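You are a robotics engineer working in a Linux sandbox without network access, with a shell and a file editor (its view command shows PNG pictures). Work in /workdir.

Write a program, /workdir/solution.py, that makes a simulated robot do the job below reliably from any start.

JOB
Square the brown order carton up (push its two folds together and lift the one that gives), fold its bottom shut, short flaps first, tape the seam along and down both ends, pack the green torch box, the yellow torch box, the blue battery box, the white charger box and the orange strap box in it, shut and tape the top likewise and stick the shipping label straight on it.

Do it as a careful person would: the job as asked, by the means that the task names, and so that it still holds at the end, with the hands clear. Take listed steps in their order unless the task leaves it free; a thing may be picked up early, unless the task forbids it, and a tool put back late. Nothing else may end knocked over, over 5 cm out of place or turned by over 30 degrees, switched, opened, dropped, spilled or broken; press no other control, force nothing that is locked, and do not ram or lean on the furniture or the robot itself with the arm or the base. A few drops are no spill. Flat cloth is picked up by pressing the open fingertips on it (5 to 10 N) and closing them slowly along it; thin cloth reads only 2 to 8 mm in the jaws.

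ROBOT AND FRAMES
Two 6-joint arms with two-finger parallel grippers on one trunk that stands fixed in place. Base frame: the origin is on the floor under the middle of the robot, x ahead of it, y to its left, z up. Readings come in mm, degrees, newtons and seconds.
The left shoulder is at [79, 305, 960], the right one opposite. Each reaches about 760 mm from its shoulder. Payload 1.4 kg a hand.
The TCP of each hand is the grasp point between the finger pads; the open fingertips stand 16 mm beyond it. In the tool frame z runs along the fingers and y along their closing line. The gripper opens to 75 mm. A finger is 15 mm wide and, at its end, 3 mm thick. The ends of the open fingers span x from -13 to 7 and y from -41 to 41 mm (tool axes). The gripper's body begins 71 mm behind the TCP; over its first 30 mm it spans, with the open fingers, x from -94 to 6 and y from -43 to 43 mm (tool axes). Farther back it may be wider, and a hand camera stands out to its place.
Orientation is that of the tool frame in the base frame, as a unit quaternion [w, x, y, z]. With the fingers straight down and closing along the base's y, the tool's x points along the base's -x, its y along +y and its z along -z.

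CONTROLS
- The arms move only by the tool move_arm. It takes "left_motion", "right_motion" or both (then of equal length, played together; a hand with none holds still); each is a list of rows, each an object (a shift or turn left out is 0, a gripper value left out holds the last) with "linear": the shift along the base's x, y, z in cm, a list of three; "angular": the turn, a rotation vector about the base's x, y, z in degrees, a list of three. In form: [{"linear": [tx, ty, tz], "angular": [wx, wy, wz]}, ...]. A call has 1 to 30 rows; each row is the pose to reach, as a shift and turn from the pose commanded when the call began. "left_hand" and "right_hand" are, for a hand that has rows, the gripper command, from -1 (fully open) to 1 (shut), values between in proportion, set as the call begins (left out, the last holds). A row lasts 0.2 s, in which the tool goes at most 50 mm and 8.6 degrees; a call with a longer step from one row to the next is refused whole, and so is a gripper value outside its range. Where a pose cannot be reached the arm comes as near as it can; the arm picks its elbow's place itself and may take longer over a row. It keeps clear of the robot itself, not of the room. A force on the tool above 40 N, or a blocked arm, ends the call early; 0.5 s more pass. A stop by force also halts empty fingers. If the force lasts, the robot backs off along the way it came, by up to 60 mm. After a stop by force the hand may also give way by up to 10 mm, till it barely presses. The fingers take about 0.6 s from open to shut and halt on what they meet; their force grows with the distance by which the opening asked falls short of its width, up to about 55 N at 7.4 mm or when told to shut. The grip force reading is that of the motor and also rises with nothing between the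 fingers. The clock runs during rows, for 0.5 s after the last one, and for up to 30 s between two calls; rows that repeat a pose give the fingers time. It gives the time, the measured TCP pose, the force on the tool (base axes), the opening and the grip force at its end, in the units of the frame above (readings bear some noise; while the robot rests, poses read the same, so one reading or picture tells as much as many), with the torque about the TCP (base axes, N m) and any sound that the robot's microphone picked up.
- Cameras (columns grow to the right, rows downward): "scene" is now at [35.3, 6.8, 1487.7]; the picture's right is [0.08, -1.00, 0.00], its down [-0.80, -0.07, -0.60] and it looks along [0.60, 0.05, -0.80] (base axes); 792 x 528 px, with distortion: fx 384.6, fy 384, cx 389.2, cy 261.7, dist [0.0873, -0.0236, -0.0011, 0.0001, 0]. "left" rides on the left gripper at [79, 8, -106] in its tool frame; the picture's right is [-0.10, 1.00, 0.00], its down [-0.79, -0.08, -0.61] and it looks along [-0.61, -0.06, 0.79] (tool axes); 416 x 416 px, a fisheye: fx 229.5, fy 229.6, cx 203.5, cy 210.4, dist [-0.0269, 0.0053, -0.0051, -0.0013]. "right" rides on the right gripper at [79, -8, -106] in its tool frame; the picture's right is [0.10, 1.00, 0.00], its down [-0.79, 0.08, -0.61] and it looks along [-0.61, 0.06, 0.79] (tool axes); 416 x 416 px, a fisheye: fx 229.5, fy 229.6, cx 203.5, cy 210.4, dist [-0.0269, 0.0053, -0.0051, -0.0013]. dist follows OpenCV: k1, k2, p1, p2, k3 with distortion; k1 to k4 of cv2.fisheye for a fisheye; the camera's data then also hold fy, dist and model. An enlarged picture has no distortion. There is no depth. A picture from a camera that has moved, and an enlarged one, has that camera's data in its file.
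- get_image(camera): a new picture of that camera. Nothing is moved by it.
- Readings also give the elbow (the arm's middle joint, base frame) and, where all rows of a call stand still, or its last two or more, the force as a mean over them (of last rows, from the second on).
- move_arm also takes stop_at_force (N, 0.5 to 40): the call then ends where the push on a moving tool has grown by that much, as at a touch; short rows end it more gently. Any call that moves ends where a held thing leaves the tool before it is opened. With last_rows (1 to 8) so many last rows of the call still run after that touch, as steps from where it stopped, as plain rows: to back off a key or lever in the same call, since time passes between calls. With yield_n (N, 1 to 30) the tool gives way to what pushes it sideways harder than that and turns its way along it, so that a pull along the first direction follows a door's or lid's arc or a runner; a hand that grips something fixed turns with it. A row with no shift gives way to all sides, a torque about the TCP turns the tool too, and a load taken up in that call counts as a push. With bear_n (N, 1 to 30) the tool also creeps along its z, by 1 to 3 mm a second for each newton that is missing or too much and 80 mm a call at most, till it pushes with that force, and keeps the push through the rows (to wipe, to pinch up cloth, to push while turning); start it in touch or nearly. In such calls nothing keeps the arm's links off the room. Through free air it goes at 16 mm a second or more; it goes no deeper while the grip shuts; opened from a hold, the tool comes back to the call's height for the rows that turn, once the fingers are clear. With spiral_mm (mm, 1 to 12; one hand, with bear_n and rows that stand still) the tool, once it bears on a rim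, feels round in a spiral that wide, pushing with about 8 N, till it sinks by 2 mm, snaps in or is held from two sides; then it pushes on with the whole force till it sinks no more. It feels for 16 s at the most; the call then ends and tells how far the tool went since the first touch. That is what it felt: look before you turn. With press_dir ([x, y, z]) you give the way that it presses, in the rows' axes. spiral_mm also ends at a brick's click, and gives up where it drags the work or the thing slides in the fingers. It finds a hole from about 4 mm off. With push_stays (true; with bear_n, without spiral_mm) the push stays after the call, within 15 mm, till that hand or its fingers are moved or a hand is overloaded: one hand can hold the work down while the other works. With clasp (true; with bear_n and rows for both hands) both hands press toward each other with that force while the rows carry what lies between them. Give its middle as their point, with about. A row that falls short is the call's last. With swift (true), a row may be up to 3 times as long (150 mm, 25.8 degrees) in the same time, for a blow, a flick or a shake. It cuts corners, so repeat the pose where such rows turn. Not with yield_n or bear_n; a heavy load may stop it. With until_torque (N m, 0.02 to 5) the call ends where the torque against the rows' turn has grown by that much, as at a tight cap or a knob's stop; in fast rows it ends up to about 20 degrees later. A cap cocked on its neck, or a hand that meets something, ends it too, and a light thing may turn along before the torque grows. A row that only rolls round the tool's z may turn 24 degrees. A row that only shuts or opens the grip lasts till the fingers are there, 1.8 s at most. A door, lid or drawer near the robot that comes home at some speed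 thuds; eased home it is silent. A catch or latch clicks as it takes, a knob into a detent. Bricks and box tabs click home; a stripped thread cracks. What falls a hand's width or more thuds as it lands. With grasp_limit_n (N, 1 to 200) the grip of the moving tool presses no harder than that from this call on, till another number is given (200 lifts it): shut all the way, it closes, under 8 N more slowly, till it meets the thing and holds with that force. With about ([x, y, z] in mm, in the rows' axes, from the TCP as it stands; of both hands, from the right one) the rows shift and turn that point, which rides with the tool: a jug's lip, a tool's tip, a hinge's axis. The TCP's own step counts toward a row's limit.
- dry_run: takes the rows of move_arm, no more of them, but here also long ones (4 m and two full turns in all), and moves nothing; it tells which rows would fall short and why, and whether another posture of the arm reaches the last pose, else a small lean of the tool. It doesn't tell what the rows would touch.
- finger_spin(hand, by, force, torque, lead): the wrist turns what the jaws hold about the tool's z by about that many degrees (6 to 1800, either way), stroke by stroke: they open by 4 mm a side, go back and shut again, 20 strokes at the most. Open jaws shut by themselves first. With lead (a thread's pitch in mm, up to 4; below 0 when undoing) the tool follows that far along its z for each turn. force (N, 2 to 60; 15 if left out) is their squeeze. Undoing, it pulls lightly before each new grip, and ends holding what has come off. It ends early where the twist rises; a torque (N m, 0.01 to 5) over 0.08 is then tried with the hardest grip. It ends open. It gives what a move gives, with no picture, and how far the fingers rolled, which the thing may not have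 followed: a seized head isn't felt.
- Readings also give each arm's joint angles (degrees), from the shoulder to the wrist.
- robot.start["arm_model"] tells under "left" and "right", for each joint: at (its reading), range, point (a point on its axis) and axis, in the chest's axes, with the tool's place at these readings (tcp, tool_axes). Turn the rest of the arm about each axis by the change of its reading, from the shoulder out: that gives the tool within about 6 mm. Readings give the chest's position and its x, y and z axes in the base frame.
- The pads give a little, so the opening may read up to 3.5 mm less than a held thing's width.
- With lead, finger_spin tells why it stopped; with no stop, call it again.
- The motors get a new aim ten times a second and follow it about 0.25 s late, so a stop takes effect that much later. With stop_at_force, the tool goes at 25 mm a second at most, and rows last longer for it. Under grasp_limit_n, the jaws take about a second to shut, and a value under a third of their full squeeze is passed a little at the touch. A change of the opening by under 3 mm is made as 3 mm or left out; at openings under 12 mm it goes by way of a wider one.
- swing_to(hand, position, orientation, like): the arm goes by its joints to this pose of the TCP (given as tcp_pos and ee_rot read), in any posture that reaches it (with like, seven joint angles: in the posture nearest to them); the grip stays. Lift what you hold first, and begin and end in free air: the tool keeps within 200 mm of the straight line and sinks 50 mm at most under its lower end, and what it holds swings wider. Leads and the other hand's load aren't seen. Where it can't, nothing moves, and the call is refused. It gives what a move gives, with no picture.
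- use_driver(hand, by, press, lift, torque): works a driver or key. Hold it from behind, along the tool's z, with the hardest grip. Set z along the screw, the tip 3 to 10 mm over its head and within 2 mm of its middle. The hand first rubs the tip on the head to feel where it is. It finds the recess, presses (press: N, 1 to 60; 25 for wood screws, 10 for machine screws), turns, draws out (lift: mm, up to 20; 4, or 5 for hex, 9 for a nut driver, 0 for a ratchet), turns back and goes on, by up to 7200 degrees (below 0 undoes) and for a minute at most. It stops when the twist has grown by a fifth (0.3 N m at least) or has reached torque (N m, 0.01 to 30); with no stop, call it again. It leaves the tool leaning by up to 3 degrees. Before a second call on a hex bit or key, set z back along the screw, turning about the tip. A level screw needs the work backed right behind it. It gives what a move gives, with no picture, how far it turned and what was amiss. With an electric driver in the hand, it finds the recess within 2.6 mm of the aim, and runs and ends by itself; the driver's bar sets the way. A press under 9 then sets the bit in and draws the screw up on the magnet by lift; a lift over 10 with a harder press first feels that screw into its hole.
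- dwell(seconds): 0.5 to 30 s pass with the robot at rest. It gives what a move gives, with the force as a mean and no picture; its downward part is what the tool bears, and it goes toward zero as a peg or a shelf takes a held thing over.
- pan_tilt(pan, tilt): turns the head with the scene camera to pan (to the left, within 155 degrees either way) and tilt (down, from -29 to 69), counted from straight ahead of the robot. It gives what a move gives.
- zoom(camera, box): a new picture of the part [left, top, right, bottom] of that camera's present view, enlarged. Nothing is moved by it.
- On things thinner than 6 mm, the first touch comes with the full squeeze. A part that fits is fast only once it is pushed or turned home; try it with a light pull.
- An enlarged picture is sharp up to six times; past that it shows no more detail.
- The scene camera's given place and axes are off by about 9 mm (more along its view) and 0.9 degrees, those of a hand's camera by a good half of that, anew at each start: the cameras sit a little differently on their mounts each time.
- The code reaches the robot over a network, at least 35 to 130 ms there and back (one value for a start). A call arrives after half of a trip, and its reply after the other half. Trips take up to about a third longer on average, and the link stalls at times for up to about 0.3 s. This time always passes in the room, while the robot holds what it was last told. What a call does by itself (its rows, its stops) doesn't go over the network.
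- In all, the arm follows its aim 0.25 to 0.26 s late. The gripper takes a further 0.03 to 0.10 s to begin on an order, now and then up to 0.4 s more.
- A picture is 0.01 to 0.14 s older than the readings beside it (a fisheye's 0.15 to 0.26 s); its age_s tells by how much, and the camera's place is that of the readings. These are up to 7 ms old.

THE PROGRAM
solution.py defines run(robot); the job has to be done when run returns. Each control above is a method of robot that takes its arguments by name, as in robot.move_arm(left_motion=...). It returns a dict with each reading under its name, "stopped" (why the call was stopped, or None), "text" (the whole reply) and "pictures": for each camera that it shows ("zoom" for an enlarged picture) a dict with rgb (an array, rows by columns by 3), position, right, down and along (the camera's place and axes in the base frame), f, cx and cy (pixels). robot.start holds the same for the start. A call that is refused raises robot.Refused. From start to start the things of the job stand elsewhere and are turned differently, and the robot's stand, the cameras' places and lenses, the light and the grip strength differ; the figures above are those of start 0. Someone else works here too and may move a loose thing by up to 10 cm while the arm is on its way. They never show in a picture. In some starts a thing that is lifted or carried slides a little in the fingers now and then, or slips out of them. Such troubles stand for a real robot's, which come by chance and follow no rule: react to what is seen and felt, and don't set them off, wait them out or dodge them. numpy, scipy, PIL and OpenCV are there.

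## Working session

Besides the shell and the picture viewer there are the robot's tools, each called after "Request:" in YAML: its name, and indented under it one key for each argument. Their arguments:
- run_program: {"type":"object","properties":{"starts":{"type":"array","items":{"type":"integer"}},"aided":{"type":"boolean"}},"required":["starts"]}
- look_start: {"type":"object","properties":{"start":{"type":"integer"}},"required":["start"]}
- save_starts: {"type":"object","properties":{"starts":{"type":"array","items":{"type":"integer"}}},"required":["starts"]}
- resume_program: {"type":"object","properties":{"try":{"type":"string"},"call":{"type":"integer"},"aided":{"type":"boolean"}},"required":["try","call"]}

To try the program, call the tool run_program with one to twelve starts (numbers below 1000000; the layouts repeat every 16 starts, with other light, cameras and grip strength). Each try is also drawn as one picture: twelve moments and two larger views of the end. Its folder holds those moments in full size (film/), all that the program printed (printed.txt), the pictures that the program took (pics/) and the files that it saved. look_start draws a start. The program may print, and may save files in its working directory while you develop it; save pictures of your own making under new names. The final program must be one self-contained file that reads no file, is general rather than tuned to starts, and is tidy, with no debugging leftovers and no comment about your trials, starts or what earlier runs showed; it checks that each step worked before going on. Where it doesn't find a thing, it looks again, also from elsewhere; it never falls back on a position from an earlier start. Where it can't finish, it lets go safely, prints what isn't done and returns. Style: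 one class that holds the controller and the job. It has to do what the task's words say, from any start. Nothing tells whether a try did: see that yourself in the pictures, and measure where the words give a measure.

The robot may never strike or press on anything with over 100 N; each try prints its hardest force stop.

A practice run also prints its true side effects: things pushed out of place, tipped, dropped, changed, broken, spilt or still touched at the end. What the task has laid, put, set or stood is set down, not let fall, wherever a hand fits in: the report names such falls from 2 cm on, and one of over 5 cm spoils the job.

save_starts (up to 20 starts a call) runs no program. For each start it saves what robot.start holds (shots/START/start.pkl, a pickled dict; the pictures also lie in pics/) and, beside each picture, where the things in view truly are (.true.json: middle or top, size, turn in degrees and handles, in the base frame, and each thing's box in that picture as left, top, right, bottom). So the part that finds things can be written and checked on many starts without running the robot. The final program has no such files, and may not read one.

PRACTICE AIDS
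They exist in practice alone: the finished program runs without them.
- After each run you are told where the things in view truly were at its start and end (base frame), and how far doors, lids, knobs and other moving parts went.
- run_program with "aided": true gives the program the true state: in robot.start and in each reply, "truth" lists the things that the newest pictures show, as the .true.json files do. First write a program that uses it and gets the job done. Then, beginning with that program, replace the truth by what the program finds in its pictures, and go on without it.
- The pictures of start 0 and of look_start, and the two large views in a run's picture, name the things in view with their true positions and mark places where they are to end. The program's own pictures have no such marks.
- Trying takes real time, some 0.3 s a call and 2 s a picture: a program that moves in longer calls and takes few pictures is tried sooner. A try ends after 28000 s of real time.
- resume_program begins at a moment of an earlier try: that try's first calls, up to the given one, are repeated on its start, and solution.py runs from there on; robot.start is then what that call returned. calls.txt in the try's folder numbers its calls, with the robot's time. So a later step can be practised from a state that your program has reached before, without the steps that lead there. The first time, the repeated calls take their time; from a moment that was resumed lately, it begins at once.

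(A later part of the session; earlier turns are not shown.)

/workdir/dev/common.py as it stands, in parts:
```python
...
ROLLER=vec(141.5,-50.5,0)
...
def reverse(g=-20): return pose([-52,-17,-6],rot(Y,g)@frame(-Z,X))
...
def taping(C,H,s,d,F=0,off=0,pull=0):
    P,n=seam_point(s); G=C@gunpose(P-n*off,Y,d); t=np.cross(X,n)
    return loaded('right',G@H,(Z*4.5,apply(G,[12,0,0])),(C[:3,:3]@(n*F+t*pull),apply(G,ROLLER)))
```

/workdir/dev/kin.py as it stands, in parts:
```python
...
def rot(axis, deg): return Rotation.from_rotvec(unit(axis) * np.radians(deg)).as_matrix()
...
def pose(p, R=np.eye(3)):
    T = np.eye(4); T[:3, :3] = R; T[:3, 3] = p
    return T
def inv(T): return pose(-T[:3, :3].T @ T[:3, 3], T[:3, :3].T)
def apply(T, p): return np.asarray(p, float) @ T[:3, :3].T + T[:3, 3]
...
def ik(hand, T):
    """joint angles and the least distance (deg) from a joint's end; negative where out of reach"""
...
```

View /workdir/tmp/s.png

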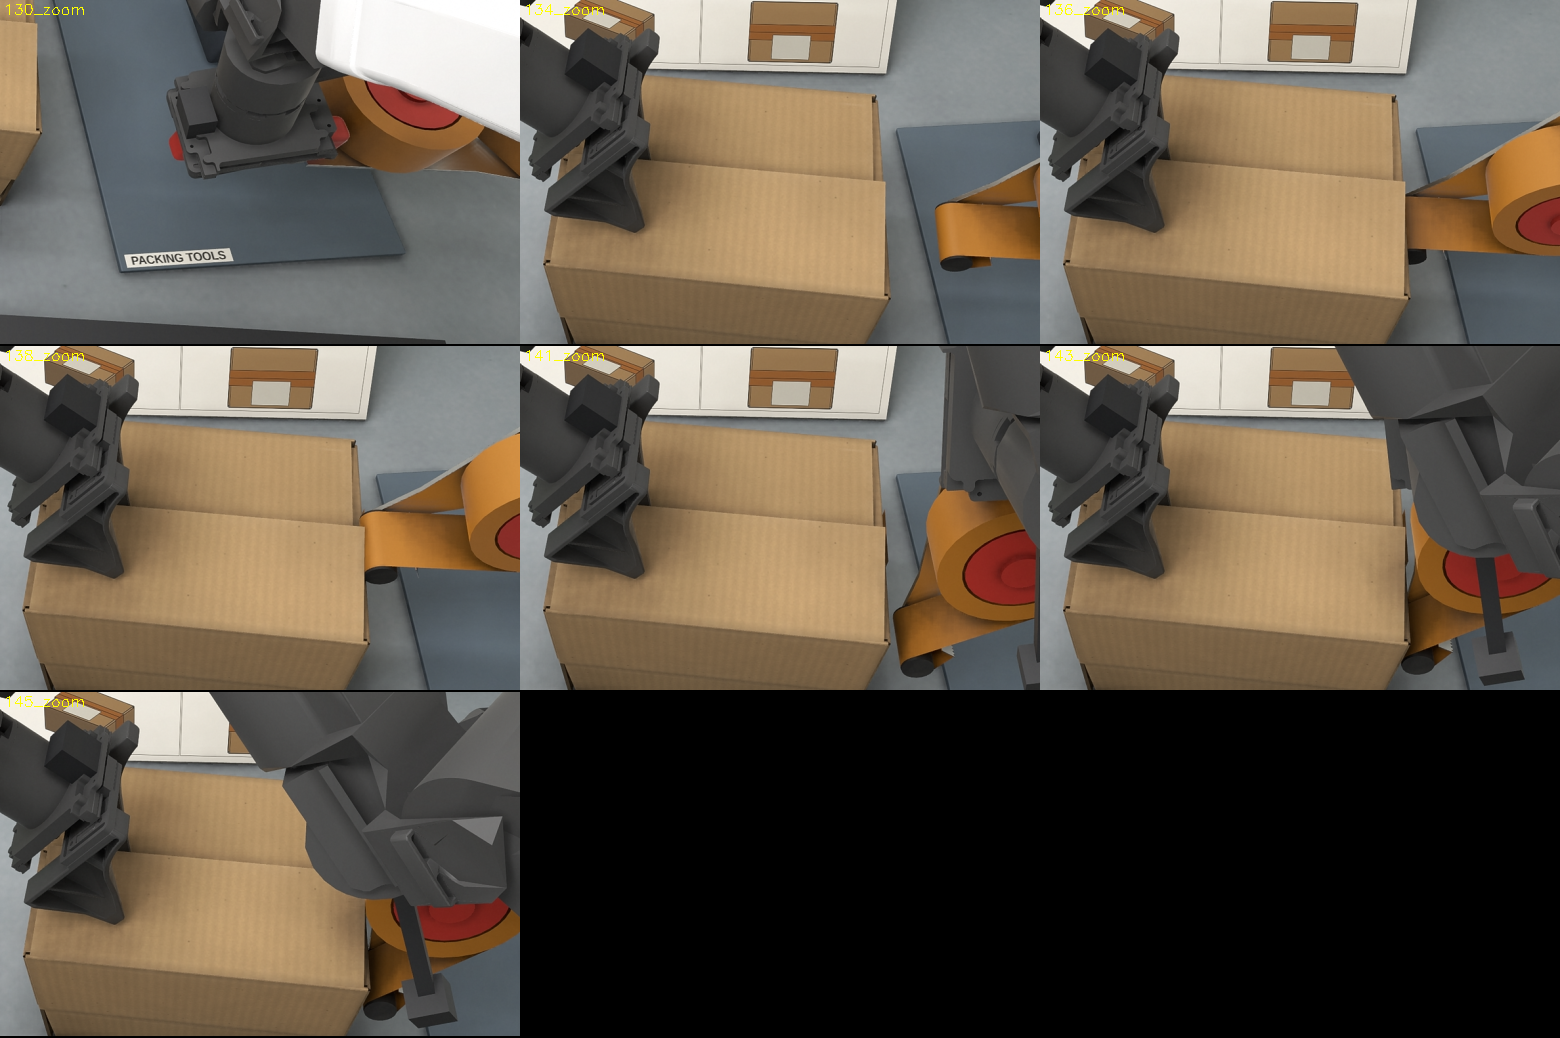

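```bash
cd /workdir; ls dev runs | head -150
```

```text
dev:
all.py
common.py
ctl.py
e1.py
e10.py
e11.py
e12.py
e13.py
e14.py
e15.py
e16.py
e17.py
e18.py
e19.py
e2.py
e20.py
e2b.py
e2c.py
e3.py
e3b.py
e4.py
e5.py
e6.py
e7.py
e7b.py
e8.py
e9.py
e9b.py
e9c.py
geo.py
kin.py
mk.py
sheet.py
util.py

runs:
002_start6
003_start8
004_start8
005_start8
006_start8
007_start8
008_start8
009_start0
010_start8
011_start8
012_start8
013_start8
014_start8
015_start14
016_start14
017_start14
018_start14
019_start14
020_start14
021_start14
022_start14
023_start14
024_start14
025_start14
026_start9
027_start9
028_start9
029_start12
029_start6
029_start8
030_start12
031_start12
032_start8
033_start8
034_start8
035_start8
036_start9
037_start9
038_start9
039_start9
040_start9
041_start9
042_start9
043_start9
044_start9
045_start9
046_start9
047_start9
048_start9
049_start9
050_start9
051_start9
```

```bash
cd /workdir; cat dev/kin.py dev/ctl.py
```

```text
import numpy as np, cv2, pickle, base64, json
from scipy.spatial.transform import Rotation
np.set_printoptions(precision=1, suppress=True, linewidth=200)
TABLE = 740.0
X, Y, Z = np.eye(3)
SIDE = {'left': 1.0, 'right': -1.0}
LOW = np.array([-148.0, -88.0, 2.0, -88.0, 2.0, -118.0])
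HIGH = np.array([173.0, 118.0, 175.0, 88.0, 178.0, 118.0])
WRIST_TO_TCP = np.array([44.0, 0.0, 166.3])

def vec(*a): return np.array(a, float)
def unit(v): return np.asarray(v, float) / np.linalg.norm(v)
def rot(axis, deg): return Rotation.from_rotvec(unit(axis) * np.radians(deg)).as_matrix()
def rotvec(R): return np.degrees(Rotation.from_matrix(R).as_rotvec())
def from_rotvec(v): return Rotation.from_rotvec(np.radians(v)).as_matrix()
def frame(z, x):
    z = unit(z); x = unit(np.asarray(x, float) - z * np.dot(x, z))
    return np.column_stack([x, np.cross(z, x), z])
def pose(p, R=np.eye(3)):
    T = np.eye(4); T[:3, :3] = R; T[:3, 3] = p
    return T
def inv(T): return pose(-T[:3, :3].T @ T[:3, 3], T[:3, :3].T)
def apply(T, p): return np.asarray(p, float) @ T[:3, :3].T + T[:3, 3]
def shifted(T, d): return pose(T[:3, 3] + d, T[:3, :3])
def blend(A, B, t):
    return pose(A[:3, 3] + t * (B[:3, 3] - A[:3, 3]), from_rotvec(t * rotvec(B[:3, :3] @ A[:3, :3].T)) @ A[:3, :3])
def gap(A, B):
    return np.linalg.norm(A[:3, 3] - B[:3, 3]), np.linalg.norm(rotvec(B[:3, :3] @ A[:3, :3].T))

def chain(hand, q):
    s = -SIDE[hand]
    R = rot(Z, s * q[0]); p = vec(60, 300 * SIDE[hand], 960) + R @ vec(20, 0, 0); pts = [p]
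    for a, link in zip(q[1:4], (vec(0, 0, 264), vec(-60, 0, 245), vec(0, 0, 74))):
        R = R @ rot(Y, a); p = p + R @ link; pts.append(p)
    R = R @ rot(X, s * (q[4] - 90)) @ rot(Z, s * q[5])
    return pts, pose(p + R @ WRIST_TO_TCP, R)
def fk(hand, q): return chain(hand, q)[1]
def ik(hand, T):
    """joint angles and the least distance (deg) from a joint's end; negative where out of reach"""
    s = -SIDE[hand]; R = T[:3, :3]
    w = T[:3, 3] - R @ WRIST_TO_TCP - vec(60, 300 * SIDE[hand], 960)
    yaw = np.arctan2(w[1], w[0]); c, n = np.cos(yaw), np.sin(yaw)
    M = np.array([[c, n, 0], [-n, c, 0], [0, 0, 1]]) @ R
    side = -np.arcsin(np.clip(M[1, 2], -1, 1)); pitch = np.arctan2(M[0, 2], M[2, 2])
    if pitch < -1.2: pitch += 2 * np.pi
    roll = np.arctan2(M[1, 0], M[1, 1])
    r, h = np.hypot(w[0], w[1]) - 20 - 74 * np.sin(pitch), w[2] - 74 * np.cos(pitch)
    a, b, off = 264.0, np.hypot(60, 245), np.arctan2(60, 245)
    d = np.hypot(r, h); cb = (d * d - a * a - b * b) / (2 * a * b)
    bend = np.arccos(np.clip(cb, -1, 1))
    q2 = np.arctan2(r, h) - np.arctan2(b * np.sin(bend), a + b * np.cos(bend))
    q3 = bend + off
    q = np.degrees([s * yaw, q2, q3, pitch - q2 - q3, np.pi / 2 + s * side, s * roll])
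    return q, min((q - LOW).min(), (HIGH - q).min(), (a + b - d) * 0.7)

def project(cam, P):
    d = np.asarray(P, float) - cam['position']
    x, y, z = d @ cam['right'], d @ cam['down'], d @ cam['along']
    k = cam.get('dist')
    if cam.get('model') == 'fisheye':
        r = np.hypot(x, y) + 1e-9; t = np.arctan2(r, z); t2 = t * t
        s = t * (1 + t2 * (k[0] + t2 * (k[1] + t2 * (k[2] + t2 * k[3])))) / r
        x, y = x * s, y * s
    else:
        x, y = x / z, y / z
        if k is not None:
            r2 = x * x + y * y; s = 1 + r2 * (k[0] + r2 * (k[1] + r2 * k[4]))
            x, y = x * s + 2 * k[2] * x * y + k[3] * (r2 + 2 * x * x), y * s + k[2] * (r2 + 2 * y * y) + 2 * k[3] * x * y
    return np.stack([cam['cx'] + cam['f'] * x, cam['cy'] + cam.get('fy', cam['f']) * y], -1)
def rays(cam, uv):
    uv = np.asarray(uv, float)
    xd, yd = (uv[..., 0] - cam['cx']) / cam['f'], (uv[..., 1] - cam['cy']) / cam.get('fy', cam['f'])
    k = cam.get('dist'); x, y, z = xd, yd, np.ones_like(xd)
    if cam.get('model') == 'fisheye':
        r = np.hypot(xd, yd) + 1e-9; t = r
        for _ in range(8):
            t2 = t * t; t = r / (1 + t2 * (k[0] + t2 * (k[1] + t2 * (k[2] + t2 * k[3]))))
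        x, y, z = xd / r * np.sin(t), yd / r * np.sin(t), np.cos(t)
    elif k is not None:
        for _ in range(8):
            r2 = x * x + y * y; s = 1 + r2 * (k[0] + r2 * (k[1] + r2 * k[4]))
            x, y = (xd - 2 * k[2] * x * y - k[3] * (r2 + 2 * x * x)) / s, (yd - k[2] * (r2 + 2 * y * y) - 2 * k[3] * x * y) / s
    d = x[..., None] * cam['right'] + y[..., None] * cam['down'] + z[..., None] * cam['along']
    return d / np.linalg.norm(d, axis=-1, keepdims=True)
def on_plane(cam, uv, z):
    d = rays(cam, uv)
    return cam['position'] + d * ((z - cam['position'][2]) / d[..., 2])[..., None]

STIFFNESS = np.array([80.0, 80.0, 80.0, 10.0, 10.0, 10.0])
def joint_axes(hand, q):
    s = -SIDE[hand]; pts, T = chain(hand, q)
    R1 = rot(Z, s * q[0]); R4 = R1 @ rot(Y, q[1] + q[2] + q[3])
    axes = [s * Z, R1[:, 1], R1[:, 1], R1[:, 1], s * R4[:, 0], s * T[:3, 2]]
    return np.array(axes), np.array([vec(60, 300 * SIDE[hand], 960), pts[0], pts[1], pts[2], pts[3], pts[3]])
def loaded(hand, T, *pushes):
    """the pose to command so that the tool rests at T while it gives each (force, point) to the world"""
    q = ik(hand, T)[0]; axes, pts = joint_axes(hand, q)
    tau = sum(np.einsum('ij,ij->i', axes, np.cross(np.asarray(p) - pts, F)) for F, p in pushes) / 1000
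    return fk(hand, q + np.degrees(tau / STIFFNESS))
HANDS = ('left', 'right')
class Ctl:
    strict=True
    def __init__(self, robot, state=None):
        self.robot = robot; self.calls = 0; self.truth = {}; self.verbose = True
        self.now = dict(robot.start)
        self.aim = {}
        if state:
            self.__dict__.update(pickle.loads(base64.b64decode(state)))
        else:
            self.note(robot.start)
            self.aim = {h: self.tool(h) for h in HANDS}
    def save(self, tag=None):
        d = {k: v for k, v in self.__dict__.items() if k != 'robot'}
        d['now'] = {k: v for k, v in self.now.items() if k not in ('pictures',)}
        pickle.dump(d, open('state_%d.pkl' % self.calls, 'wb'))
        if tag is not None: print('== STATE', self.calls, tag)
    def note(self, r):
        self.now.update({k: v for k, v in r.items() if k != 'pictures'})
        for t in r.get('truth') or []: self.truth[t['name'].replace('brown order ', '')] = dict(t, call=self.calls)
    def call(self, name, **k):
        self.save(); self.calls += 1
        r = getattr(self.robot, name)(**k); self.note(r)
        return r
    def tool(self, h):
        w, x, y, z = self.now[h + '_ee_rot']
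        return pose(self.now[h + '_tcp_pos'], Rotation.from_quat([x, y, z, w]).as_matrix())
    def joints(self, h): return np.delete(np.array(self.now[h + '_joint angles'], float), 2)
    def force(self, h): return np.array(self.now[h + '_ft_force'], float)
    def width(self, h): return self.now[h + '_grip_width']
    def push(self, h, P=None):
        q = self.joints(h); d = np.radians(ik(h, self.aim[h])[0] - q) * STIFFNESS; axes, pts = joint_axes(h, q)
        J = np.cross(axes, (self.tool(h)[:3, 3] if P is None else P) - pts) / 1000; w = np.array([1, 1, 1, 3, 3, 3.])[:, None]
        return np.linalg.lstsq(J * w, d * w[:, 0], rcond=None)[0]
    def show(self, hands, tag=''):
        for h in hands:
            T, A = self.tool(h), self.aim[h]
            print('#%d %s %s p' % (self.calls, tag, h[0]), T[:3, 3], 'e', T[:3, 3] - A[:3, 3], 'F', self.force(h), 'P', self.push(h),
                  'w', self.width(h), 'q', self.joints(h).round().astype(int))
    def play(self, rows, grip=None, tag='', **opts):
        """rows: {hand: [poses]}"""
        n = len(next(iter(rows.values())))
        for i in range(0, n, 30):
            k = dict(opts)
            for h, ps in rows.items():
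                A = self.aim[h]
                k[h + '_motion'] = [{'linear': ((T[:3, 3] - A[:3, 3]) / 10).tolist(), 'angular': rotvec(T[:3, :3] @ A[:3, :3].T).tolist()} for T in ps[i:i + 30]]
                if grip and h in grip: k[h + '_hand'] = float(np.clip(1 - grip[h] / 37.5, -1, 1))
            r = self.call('move_arm', **k)
            short = [key for key in r if 'out of reach' in key]
            extra = [l for l in r['text'].split('\n') if not any(l.startswith(a) for a in ('clock', 'left_', 'right_', 'chest', 'head', 'left joints', 'right joints'))]
            extra=[l for l in extra if not l.startswith('stops so far')]
            if extra: print('   !', extra)
            if r['stopped'] or short:
                if self.strict: self.save(); raise SystemExit('stopped at call %d'%self.calls)
                for h in rows: self.aim[h] = self.tool(h)
                self.show(rows, tag)
                return False
            for h, ps in rows.items(): self.aim[h] = ps[min(i + 30, n) - 1]
        if self.verbose: self.show(rows, tag)
        return True
    def go(self, left=None, right=None, step=40.0, turn=7.0, rest=1, **opts):
        ways = {h: (w if isinstance(w, list) else [w]) for h, w in (('left', left), ('right', right)) if w is not None}
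        rows = {h: [] for h in ways}; at = {h: self.aim[h] for h in ways}
        for i in range(max(len(w) for w in ways.values())):
            to = {h: w[min(i, len(w) - 1)] for h, w in ways.items()}
            n = max(1, int(np.ceil(max(max(gap(at[h], to[h])[0] / step, gap(at[h], to[h])[1] / turn) for h in ways) - 1e-6)))
            for h in ways: rows[h] += [blend(at[h], to[h], (j + 1) / n) for j in range(n)]
            at = to
        for h in ways:
            rows[h] += [rows[h][-1]] * rest
            m = min(ik(h, T)[1] for T in rows[h])
            if m < 1: print('   margin', h, m)
        return self.play(rows, **opts)
    def arc(self, h, T, start=None, step=35.0, turn=6.5):
        """poses along a straight line in joint space"""
        A = self.aim[h] if start is None else start
        a = ik(h, A)[0]; b = ik(h, T)[0] if np.ndim(T) == 2 else np.array(T, float)
        ps = [fk(h, a + (b - a) * t) for t in np.linspace(0, 1, 21)]
        n = max(1, int(np.ceil(20 * max(max(gap(p, q)[0] / step, gap(p, q)[1] / turn) for p, q in zip(ps, ps[1:])))))
        return [fk(h, a + (b - a) * (i + 1) / n) for i in range(n)]
    def grip(self, left=None, right=None, rest=4, **opts):
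        g = {h: w for h, w in (('left', left), ('right', right)) if w is not None}
        return self.play({h: [self.aim[h]] * rest for h in g}, grip=g, **opts)
    def look(self, camera='scene'):
        p = self.call('get_image', camera=camera)['pictures'][camera]
        if camera == 'scene': self.head = {k: v for k, v in p.items() if k != 'rgb'}
        print('#%d picture %s' % (self.calls, camera))
        return p
    def close_up(self, P, radius, tag=''):
        cam = self.head; u, v = project(cam, P); w = max(66, radius * cam['f'] / np.dot(np.array(P) - cam['position'], cam['along']))
        u = np.clip(u, w, 792 - w); v = np.clip(v, w * 2 / 3, 528 - w * 2 / 3)
        p = self.call('zoom', camera='scene', box=[int(u - w), int(v - w * 2 / 3), int(u + w), int(v + w * 2 / 3)])['pictures']['zoom']
        if self.verbose: print('#%d zoom %s' % (self.calls, tag))
        return p
    def zoom(self, camera, box):
        p = self.call('zoom', camera=camera, box=box)['pictures']['zoom']; print('#%d zoom %s' % (self.calls, camera)); return p
    def tell(self, *words):
        for n, t in self.truth.items():
            if t['call'] == self.calls and any(w in n for w in words):
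                print('     T', n, {k: v for k, v in t.items() if k not in ('name', 'call', 'moves', 'shut_open', 'box')})
    def angles(self):
        print('     A', ', '.join('%s %g' % (''.join(w[0] if w != 'back' else 'k' for w in n.split()[1:]), t['now']) for n, t in sorted(self.truth.items()) if t['call'] == self.calls and 'now' in t),
              [(t.get('centre', t.get('top')), t.get('yaw'), t.get('tilt'), t['size']) for n, t in self.truth.items() if t['call'] == self.calls and n in ('carton',)])
```

```bash
cd /workdir; cat dev/common.py dev/e20.py dev/all.py dev/mk.py
```

```text
PARK={h:fk(h,[-45,0,88,80,90,-20]) for h in HANDS}
def tip_pose(tip,R,y=0.0,x=-3.0): return pose(np.asarray(tip)-R@vec(x,y,16),R)
def settle(c,h,T,n=2,tol=1.0,axes=(1,1,1)):
    for _ in range(n):
        e=(T[:3,3]-c.tool(h)[:3,3])*np.array(axes)
        if np.linalg.norm(e)<tol: break
        c.go(**{h:shifted(c.aim[h],e)},rest=2)
ROLLER=vec(141.5,-50.5,0)
def gunpose(P,t,delta,n=-Z):
    g=n*np.cos(np.radians(delta))-t*np.sin(np.radians(delta)); gz=unit(np.cross(g,-t*np.cos(np.radians(delta))-n*np.sin(np.radians(delta)))); R=np.column_stack([g,np.cross(gz,g),gz])
    return pose(P-R@ROLLER,R)
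def hand_cam(c,h):
    T=c.tool(h); s=SIDE[h]; R=T[:3,:3]
    return dict(position=apply(T,[79,8*s,-106]),right=R@unit([-0.1*s,1,0]),down=R@unit([-0.79,-0.08*s,-0.61]),along=R@unit([-0.61,-0.06*s,0.79]),f=229.5,cx=203.5,cy=210.4,model='fisheye',dist=[-0.0269,0.0053,-0.0051,-0.0013])
def hand_zoom(c,h,P,radius,tag=''):
    cam=hand_cam(c,h); u,v=project(cam,P); w=np.clip(radius*229.5/np.linalg.norm(P-cam['position']),35,200)
    u=np.clip(u,w,416-w); v=np.clip(v,w,416-w)
    return c.zoom(h,[int(u-w),int(v-w),int(u+w),int(v+w)])
def carton_frame(c):
    ins=c.truth['carton inside']; yaw=(ins['yaw']+180)%180-90
    C=pose(vec(*ins['top'][:2],740),rot(Z,yaw)); return shifted(C,C[:3,0]*42)
def clasp_pose(h,W,phi=55,half=127,off=(0,0,0)):
    s=SIDE[h]; f=np.radians(phi); R=frame([np.cos(f),-s*np.sin(f),0],[-np.sin(f),-s*np.cos(f),0])
    return W@pose(vec(0,s*half,0)+off-R@vec(7,0,16),R)
def tips(c,h): return apply(c.tool(h),[7,0,16])
def body(c):
    """centre and axes of the wall box from truth (x: bottom->top, y: right->left, z: front->back)"""
    t=c.truth; return {n[7:]:(t[n].get('centre'),t[n].get('now')) for n in t if t[n]['call']==c.calls and (n.endswith('wall') or n=='carton')}
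def clasped(W,F,phi=55,gap=0,half=127):
    out={}
    for h in HANDS:
        s=SIDE[h]; T=clasp_pose(h,W,phi,half+gap)
        out[h]=loaded(h,T,(-s*F*W[:3,1]+Z*0.6*(F>0),apply(T,[7,0,16])))
    return out
def seq(ps): return {h:[p[h] for p in ps] for h in HANDS}
def square(c,yc=0):
    c.go(left=c.arc('left',PARK['left']),right=c.arc('right',PARK['right']),grip={'left':0,'right':0})
    c.look()
    C=carton_frame(c); RC=C[:3,:3]; mid=apply(C,[0,-120,60]); lean=rot(Y,-20); shift=(yc-C[1,3])/RC[1,1]
    def both(F,a,t=None,tl=None,dy=0,down=0,up=10,d=12):
        if t is None: t=np.interp(a,[30,55,100,125],[8,0,-15,-20]); tl=np.interp(a,[30,55,100,125],[20,30,50,62])
        fold=vec(0,dy-127-180*np.cos(np.radians(a)),4+180*np.sin(np.radians(a))); u=unit(vec(0,dy+127,4)-fold); R=rot(X,t)@lean@frame(-Z,-X)
        T=C@pose(fold+R@vec(-4,-5,d-16),R)
        tip=apply(C,[0,dy+129,up]); L1=tip_pose(tip,RC@rot(X,-tl)@lean@frame(-Z,-X),x=6)
        return dict(left=loaded('left',L1,(RC@(-F*u*vec(1,1,0.3)+vec(0,0,-down)),tip)),right=loaded('right',T,(RC@(F*u+vec(0,0,0.6 if a>2 else -1)),apply(C,fold))))
    low=lambda F,a,t,tl,down=2.5: both(F,a,t,tl,0,down,0,9)
    def see(tag):
        c.close_up(mid*vec(1,0.3,1),350); t=c.truth; print('>>',tag,t['carton left wall']['now'],t['carton back wall']['now'],end='; ')
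    b=low(0,2,8,8,0); L0=shifted(b['left'],RC@vec(0,18,0)); R0=shifted(b['right'],RC@vec(0,-16,0))
    c.go(left=c.arc('left',shifted(L0,vec(0,0,80))),right=c.arc('right',shifted(R0,vec(0,0,80))))
    c.go(left=[shifted(L0,vec(0,0,20)),shifted(L0,vec(0,0,-2))],right=[shifted(R0,vec(0,0,20)),shifted(R0,vec(0,0,-2))],step=10,rest=2)
    c.go(**low(8,2,8,10),step=8,rest=2)
    c.go(**seq([low(8,8,10,12),low(10,22,12,20)]),step=8,rest=1)
    for F in (18,22,26,30):
        ok=c.go(**low(F,22,12,20),step=8,rest=3); see(F)
        if not ok or c.truth['carton back wall']['now']<172: break
    c.go(**low(6,28,10,20),step=12,rest=2)
    c.go(**seq([both(4,45,up=0),both(4,55,up=7),both(4,70,dy=shift/2,up=7),both(4,85,dy=shift),both(4,100,dy=shift),both(4,115,dy=shift),both(4,127,dy=shift)]),step=10,rest=2); c.call('dwell',seconds=10); see('over')
    c.go(**seq([both(0,a,dy=shift) for a in (110,95,80,65)]),step=15,rest=2); see('back')
    c.go(left=shifted(c.aim['left'],vec(0,30,60)),right=shifted(c.aim['right'],vec(0,-40,20)),rest=2); see('free')
def away(c):
    c.save(); c.robot.pan_tilt(pan=150,tilt=-29)
def pinch_pose(h,W,p,depth=30,half=125,e=0,yaw=0):
    f=np.radians(p); R=rot(Z,-SIDE[h]*yaw)@frame([np.cos(f),0,-np.sin(f)],[-np.sin(f),0,-np.cos(f)])
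    return W@pose(vec(-138+depth,SIDE[h]*half,e),R)
def face_pose(h,W,phi=25,half=128,w=75):
    s=SIDE[h]; f=np.radians(phi); R=frame([np.cos(f),-s*np.sin(f),0],[0,0,-1])
    tip=vec(0,s*half,0); side=np.sign(R[:,1]@vec(0,-s,0))
    return W@pose(tip-R@vec(1,side*(w/2+3),16),R), apply(W,tip)
def faced(W,F,phi=25,gap=0,half=127,w=75):
    out={}
    for h in HANDS:
        T,tip=face_pose(h,W,phi,half+gap,w)
        out[h]=loaded(h,T,(-SIDE[h]*F*W[:3,1]+Z*0.6*(F>0),tip))
    return out
def flaps(c,end='bottom'):
    t=c.truth; return {n.split()[1]:t[n]['now'] for n in t if n.endswith(end+' flap') and t[n]['call']==c.calls}
def strad(C,tip,rho,w=55,psi=22,chi=13):
    R=rot(Z,chi)@rot(X,psi)@rot(Y,rho)@frame(-Y,-Z)
    return C@pose(tip-R@vec(5,np.sign(R[0,1])*(w/2+2),16),R)
def on_flap(a,r,off=5):
    """inward and upward distance from the crease of a point on the outer face"""
    f=np.radians(a); return r*np.sin(f)-off*np.cos(f), r*np.cos(f)+off*np.sin(f)
def end_pose(h,C,tip,psi,chi=10,rho=0,across=0):
    """hand pointing in over the carton's end; tip is the point `across` mm from the jaws' middle toward the far side"""
    s=SIDE[h]; R=rot(Z,s*chi)@rot(X,s*psi)@rot(Y,rho)@frame(-s*Y,-Z)
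    return C@pose(tip-R@vec(5,s*across,16),R)
def normal(a,inward): return inward*np.cos(np.radians(a))-Z*np.sin(np.radians(a))
class Shut:
    def __init__(s,C): s.C=C; s.R=C[:3,:3]
    def hold(s,a,F=0):
        u,v=on_flap(a,55); tip=vec(25,u-125,v)
        return loaded('right',end_pose('right',s.C,tip,np.interp(a,[0,60],[25,45])),(s.R@normal(a,Y)*F,apply(s.C,tip)))
    def strad(s,a,F=0,rho=0,G=0):
        u,v=on_flap(a,47); tip=vec(np.interp(a,[0,75],[-62,-48])+min(rho,40)/8,125-u,v); T=end_pose('left',s.C,tip,15+rho/30,6-rho/25,rho,26); n=s.R@normal(rho/2,X)*G
        return loaded('left',T,(s.R@normal(a,-Y)*F-n*vec(1,1,0),apply(s.C,tip)),(n,apply(T,[-5,-24,10])))
    def far(s,a,F=0):
        u,v=on_flap(a,72,8); tip=vec(90-u,np.interp(a,[30,80],[-75,-55]),v)
        return loaded('right',end_pose('right',s.C,tip,np.interp(a,[0,60],[25,45]),np.interp(a,[0,60],[10,0])),(s.R@normal(a,-X)*F,apply(s.C,tip)))
    def near(s,a,F=0,G=0,y=60):
        u,v=on_flap(a,np.interp(a,[20,80],[76,62]),7); tip=vec(u-90,y,v); T=end_pose('left',s.C,tip,np.interp(a,[0,60],[35,40]),0,0,-28.5)
        return loaded('left',T,(s.R@normal(a+15,X)*F,apply(s.C,tip)),(-Z*G,apply(s.C,tip+57*X)))
def standing(c,z):
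    t=c.truth['carton']; R=rot(Z,t['yaw']%180-90); p=vec(*t['centre'][:2],z)+R[:,0]*91.5
    if t['call']!=c.calls: print('STALE')
    return pose(p,R)
def shut(c,z,see):
    see('begin'); S=Shut(standing(c,z)); Y_=S.R[:,1]
    c.go(left=c.arc('left',shifted(S.strad(-20),Y_*45+Z*10)),right=c.arc('right',shifted(S.hold(-20),-Y_*20)),grip={'left':48,'right':0})
    c.go(left=[S.strad(a,F) for a,F in ((-20,0),(0,0),(25,2),(50,4),(75,5),(94,6))],right=[S.hold(a,F) for a,F in ((-20,0),(0,0),(25,2),(50,4),(75,5),(97,5.5))],step=12); see('flat')
    c.go(left=[S.strad(96,6,rho,G) for rho,G in ((30,1),(50,3),(65,4),(80,4.5),(100,4.5))],step=10,turn=5); see('rolled')
    S0=S; S=Shut(standing(c,z))
    c.go(right=[S0.hold(80),shifted(S0.hold(80),Z*60-Y_*100),shifted(S.far(-20),-Y_*85),S.far(-20)],step=25)
    c.go(right=[S.far(a,F) for a,F in ((0,0),(25,2.5),(45,4.3),(70,4.3),(90,13))],step=12); see('far')
    c.go(left=[S0.strad(92,0,70),S0.strad(88,0,40),shifted(S0.strad(88,0,5),Z*15)],step=12,grip={'left':57}); see('out')
    S1=S; S=Shut(standing(c,z))
    c.go(left=[S.near(8)]+[S.near(a,F,G) for a,F,G in ((15,0,0),(30,1.5,0),(45,3,0),(70,4.5,0),(85,5,0),(90,7,7))],step=12); see('near')
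    c.go(right=[S1.far(90),shifted(S1.far(90),Z*70-Y_*60)],step=20); see('held')
NORMAL=pose([-52,-17,-6],rot(Y,-15)@frame(-Z,-X))
def reverse(g=-20): return pose([-52,-17,-6],rot(Y,g)@frame(-Z,X))
def gun_truth(c):
    g=c.truth['red tape gun']; return pose(g['centre'],rot(Z,g['yaw']))
def take(c,T,w=60):
    c.go(right=c.arc('right',shifted(T,Z*80)),grip={'right':w})
    c.go(right=shifted(T,Z*35),rest=2); e=shifted(T,Z*35)[:3,3]-c.tool('right')[:3,3]
    c.go(right=shifted(T,e),step=15,rest=2); c.grip(right=0,rest=5)
def carried(G,H): return loaded('right',G@H,(Z*4.5,apply(G,[12,0,0])))
def seam_point(s,half=128.3,r=12):
    """roller centre, inward normal for arc length s from the seam's middle"""
    a=abs(s); g=np.sign(s) or 1; q=r*np.pi/2
    if a<=half: return vec(0,s,r),-Z
    f=min(a-half,q)/r
    return vec(0,g*(half+r*np.sin(f)),r*np.cos(f)-max(0,a-half-q)),-vec(0,g*np.sin(f),np.cos(f))
def taping(C,H,s,d,F=0,off=0,pull=0):
    P,n=seam_point(s); G=C@gunpose(P-n*off,Y,d); t=np.cross(X,n)
    return loaded('right',G@H,(Z*4.5,apply(G,[12,0,0])),(C[:3,:3]@(n*F+t*pull),apply(G,ROLLER)))
def run(robot):
    c=Ctl(robot,STATE); c.verbose=False
    C=pose([383.5,-3,929],rot(Z,-3)); H=reverse(-20); at=lambda *a,**k: taping(C,H,*a,**k)
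    def see(t,P=None,r=200):
        G=c.tool('right')@inv(H); Q=apply(G,ROLLER); c.close_up(vec(383,-60,940) if P is None else P,r); b=body(c); g=c.truth['red tape gun']
        print('>>',c.calls,t,'roller',apply(inv(C),Q),'gun',G[:3,3],g['centre'],g['yaw'],g['tilt'],sorted(flaps(c).items())[:2],b.get(''),c.push('right',Q)-Z*4.5)
    a=at(-200,-25,off=50)
    c.go(right=c.arc('right',shifted(a,vec(0,-30,60)))); c.go(right=a,step=20); see('near')
    c.go(right=[at(-200,-25),at(-200,-25,6)],step=8,rest=4); see('on wall')
    c.go(right=[at(s,-25,6) for s in (-170,-147)],step=8); see('edge')
    c.go(right=[at(s,d,F) for s,d,F in ((-141,-20,6),(-135,-15,7),(-128,-10,9),(-110,0,10))],step=8); see('top')
    c.go(right=[at(-60,0,10)],step=8); see('-60')
    c.go(right=[at(-30,0,10)],step=8); see('-30'); print([n for n in c.truth])
    c.save()
exec(''.join(open('/workdir/dev/%s.py'%n).read()+'\n' for n in ('kin','ctl','common','geo','util') if n!='util'))
import sys, base64, os
# usage: mk.py exp.py [state.pkl]
d=os.path.dirname(os.path.abspath(__file__))
src=''.join(open(os.path.join(d,f)).read()+'\n' for f in ('kin.py','ctl.py'))
if os.path.exists(d+'/common.py'): src+=open(d+'/common.py').read()+'\n'
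st='None'
if len(sys.argv)>2: st=repr(base64.b64encode(open(sys.argv[2],'rb').read()).decode())
src+='STATE = '+st+'\n'+open(sys.argv[1]).read()
open('/workdir/solution.py','w').write(src)
compile(src,'s','exec')
```

```bash
cd /workdir; cat runs/051_start9/printed.txt; cat runs/051_start9/calls.txt | tail -15; cat > tmp/a.py <<'E'
exec(open('/workdir/dev/all.py').read())
C=pose([383.5,-3,929],rot(Z,-3)); H=reverse(-20)
for s,d,F in ((-200,-25,0),(-200,-25,6),(-147,-25,6),(-141,-20,6),(-135,-15,7),(-128,-10,9),(-110,0,0),(-110,0,10),(-60,0,10)):
    T=taping(C,H,s,d,F); G=T@inv(H); q,m=ik('right',T)
    print(s,d,F,q,round(m),apply(inv(C),apply(G,ROLLER)),G[:3,0].round(2)*100)
E
python3 tmp/a.py
```

```text
>> 103 near roller [   5.  -192.5  -47.2] gun [ 370.4 -300.6  988.9] [362.0, -300.0, 989.0] 90.0 89 [('back', 89.7), ('front', 81.6)] ([292.0, 0.0, 879.0], None) [ 0.9 -0.2 -1.8]
   ! ['heard: rip']
>> 105 on wall roller [   4.8 -137.4  -45.3] gun [ 372.9 -246.3  990. ] [365.0, -249.0, 989.0] 89.0 90 [('back', 89.7), ('front', 81.6)] ([292.0, 0.0, 879.0], None) [-0.3  4.6 -0.6]
   ! ['heard: rip']
>> 107 edge roller [   0.9 -132.8    6.3] gun [ 371.5 -243.1 1040.1] [364.0, -245.0, 1039.0] 91.0 89 [('back', 89.7), ('front', 81.5)] ([292.0, 0.0, 879.0], None) [-1.   3.4  0.3]
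   ! ['heard: snap']
>> 109 top roller [ -53.6 -157.8  -42.9] gun [ 347.7 -183.7 1031.8] [341.0, -183.0, 1030.0] -145.0 77 [('back', 89.5), ('front', 81.4)] ([292.0, 0.0, 879.0], None) [-0.3 -0.3 -0.1]
>> 111 -60 roller [ -52.1 -142.1  -42.7] gun [ 350.2 -152.8 1033.9] [343.0, -153.0, 1032.0] -131.0 77 [('back', 89.5), ('front', 81.4)] ([292.0, 0.0, 879.0], None) [ 0.1  1.8 -0.8]
>> 113 -30 roller [ -52.8 -143.3  -40.9] gun [ 350.5 -141.9 1035.9] [344.0, -143.0, 1033.0] -125.0 77 [('back', 89.5), ('front', 81.4)] ([292.0, 0.0, 879.0], None) [ 0.3  3.6 -1.4]
['carton', 'green torch box', 'carton inside', 'yellow torch box', 'blue battery box', 'white charger box', 'orange strap box', 'shipping label', 'carton back bottom flap', 'carton front bottom flap', 'carton back wall', 'carton left bottom flap', 'order board', 'carton left wall', 'carton back top flap', 'carton left top flap', 'packing tools board', 'label feeder', 'red tape gun', 'carton right bottom flap', 'carton right wall', 'carton right top flap']
99 177.5 s move_arm
100 177.6 s zoom
101 184.2 s move_arm
102 185.7 s move_arm
103 185.8 s zoom
104 189.6 s move_arm
105 189.6 s zoom
106 191.8 s move_arm
107 191.8 s zoom
108 195.8 s move_arm
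109 195.9 s zoom
110 198.1 s move_arm
111 198.1 s zoom
112 199.7 s move_arm
113 199.7 s zoom
-200 -25 0 [  3.5 -40.7 145.1  -4.2  87.5  26.5] 30 [  31.2 -133.   -10.1] [ 14.  44. -89.]
-200 -25 6 [  4.8 -40.7 145.   -5.3  80.5  33.1] 30 [  6.  -80.8  16. ] [  8.  57. -82.]
-147 -25 6 [  4.8 -40.  132.7   6.4  80.5  33.1] 42 [  3.3 -81.4  67.6] [  8.  57. -82.]
-141 -20 6 [ 12.3 -37.4 128.5  13.2  90.9  28.3] 46 [ -2.  -90.8  42.1] [  4.  46. -89.]
-135 -15 7 [ 20.2 -33.8 124.7  20.3 102.3  23.5] 50 [ -15.3 -111.6    7.7] [ -3.  30. -95.]
-128 -10 9 [ 27.6 -29.  121.4  29.2 115.9  16.8] 54 [ -40.6 -168.6  -33.9] [-14.   3. -99.]
-110 0 0 [ 41.6 -20.8 109.   22.7 132.6  18.2] 45 [ 21.7 -97.5  42. ] [  9.   6. -99.]
-110 0 10 [ 41.6 -18.3 112.1  33.4 130.7  16.4] 47 [ -37.5 -152.   -27.7] [-13. -15. -98.]
-60 0 10 [ 48.9  -9.6 105.   35.  136.8  21.4] 41 [ -33.2 -104.2  -26.9] [-12. -16. -98.]
```

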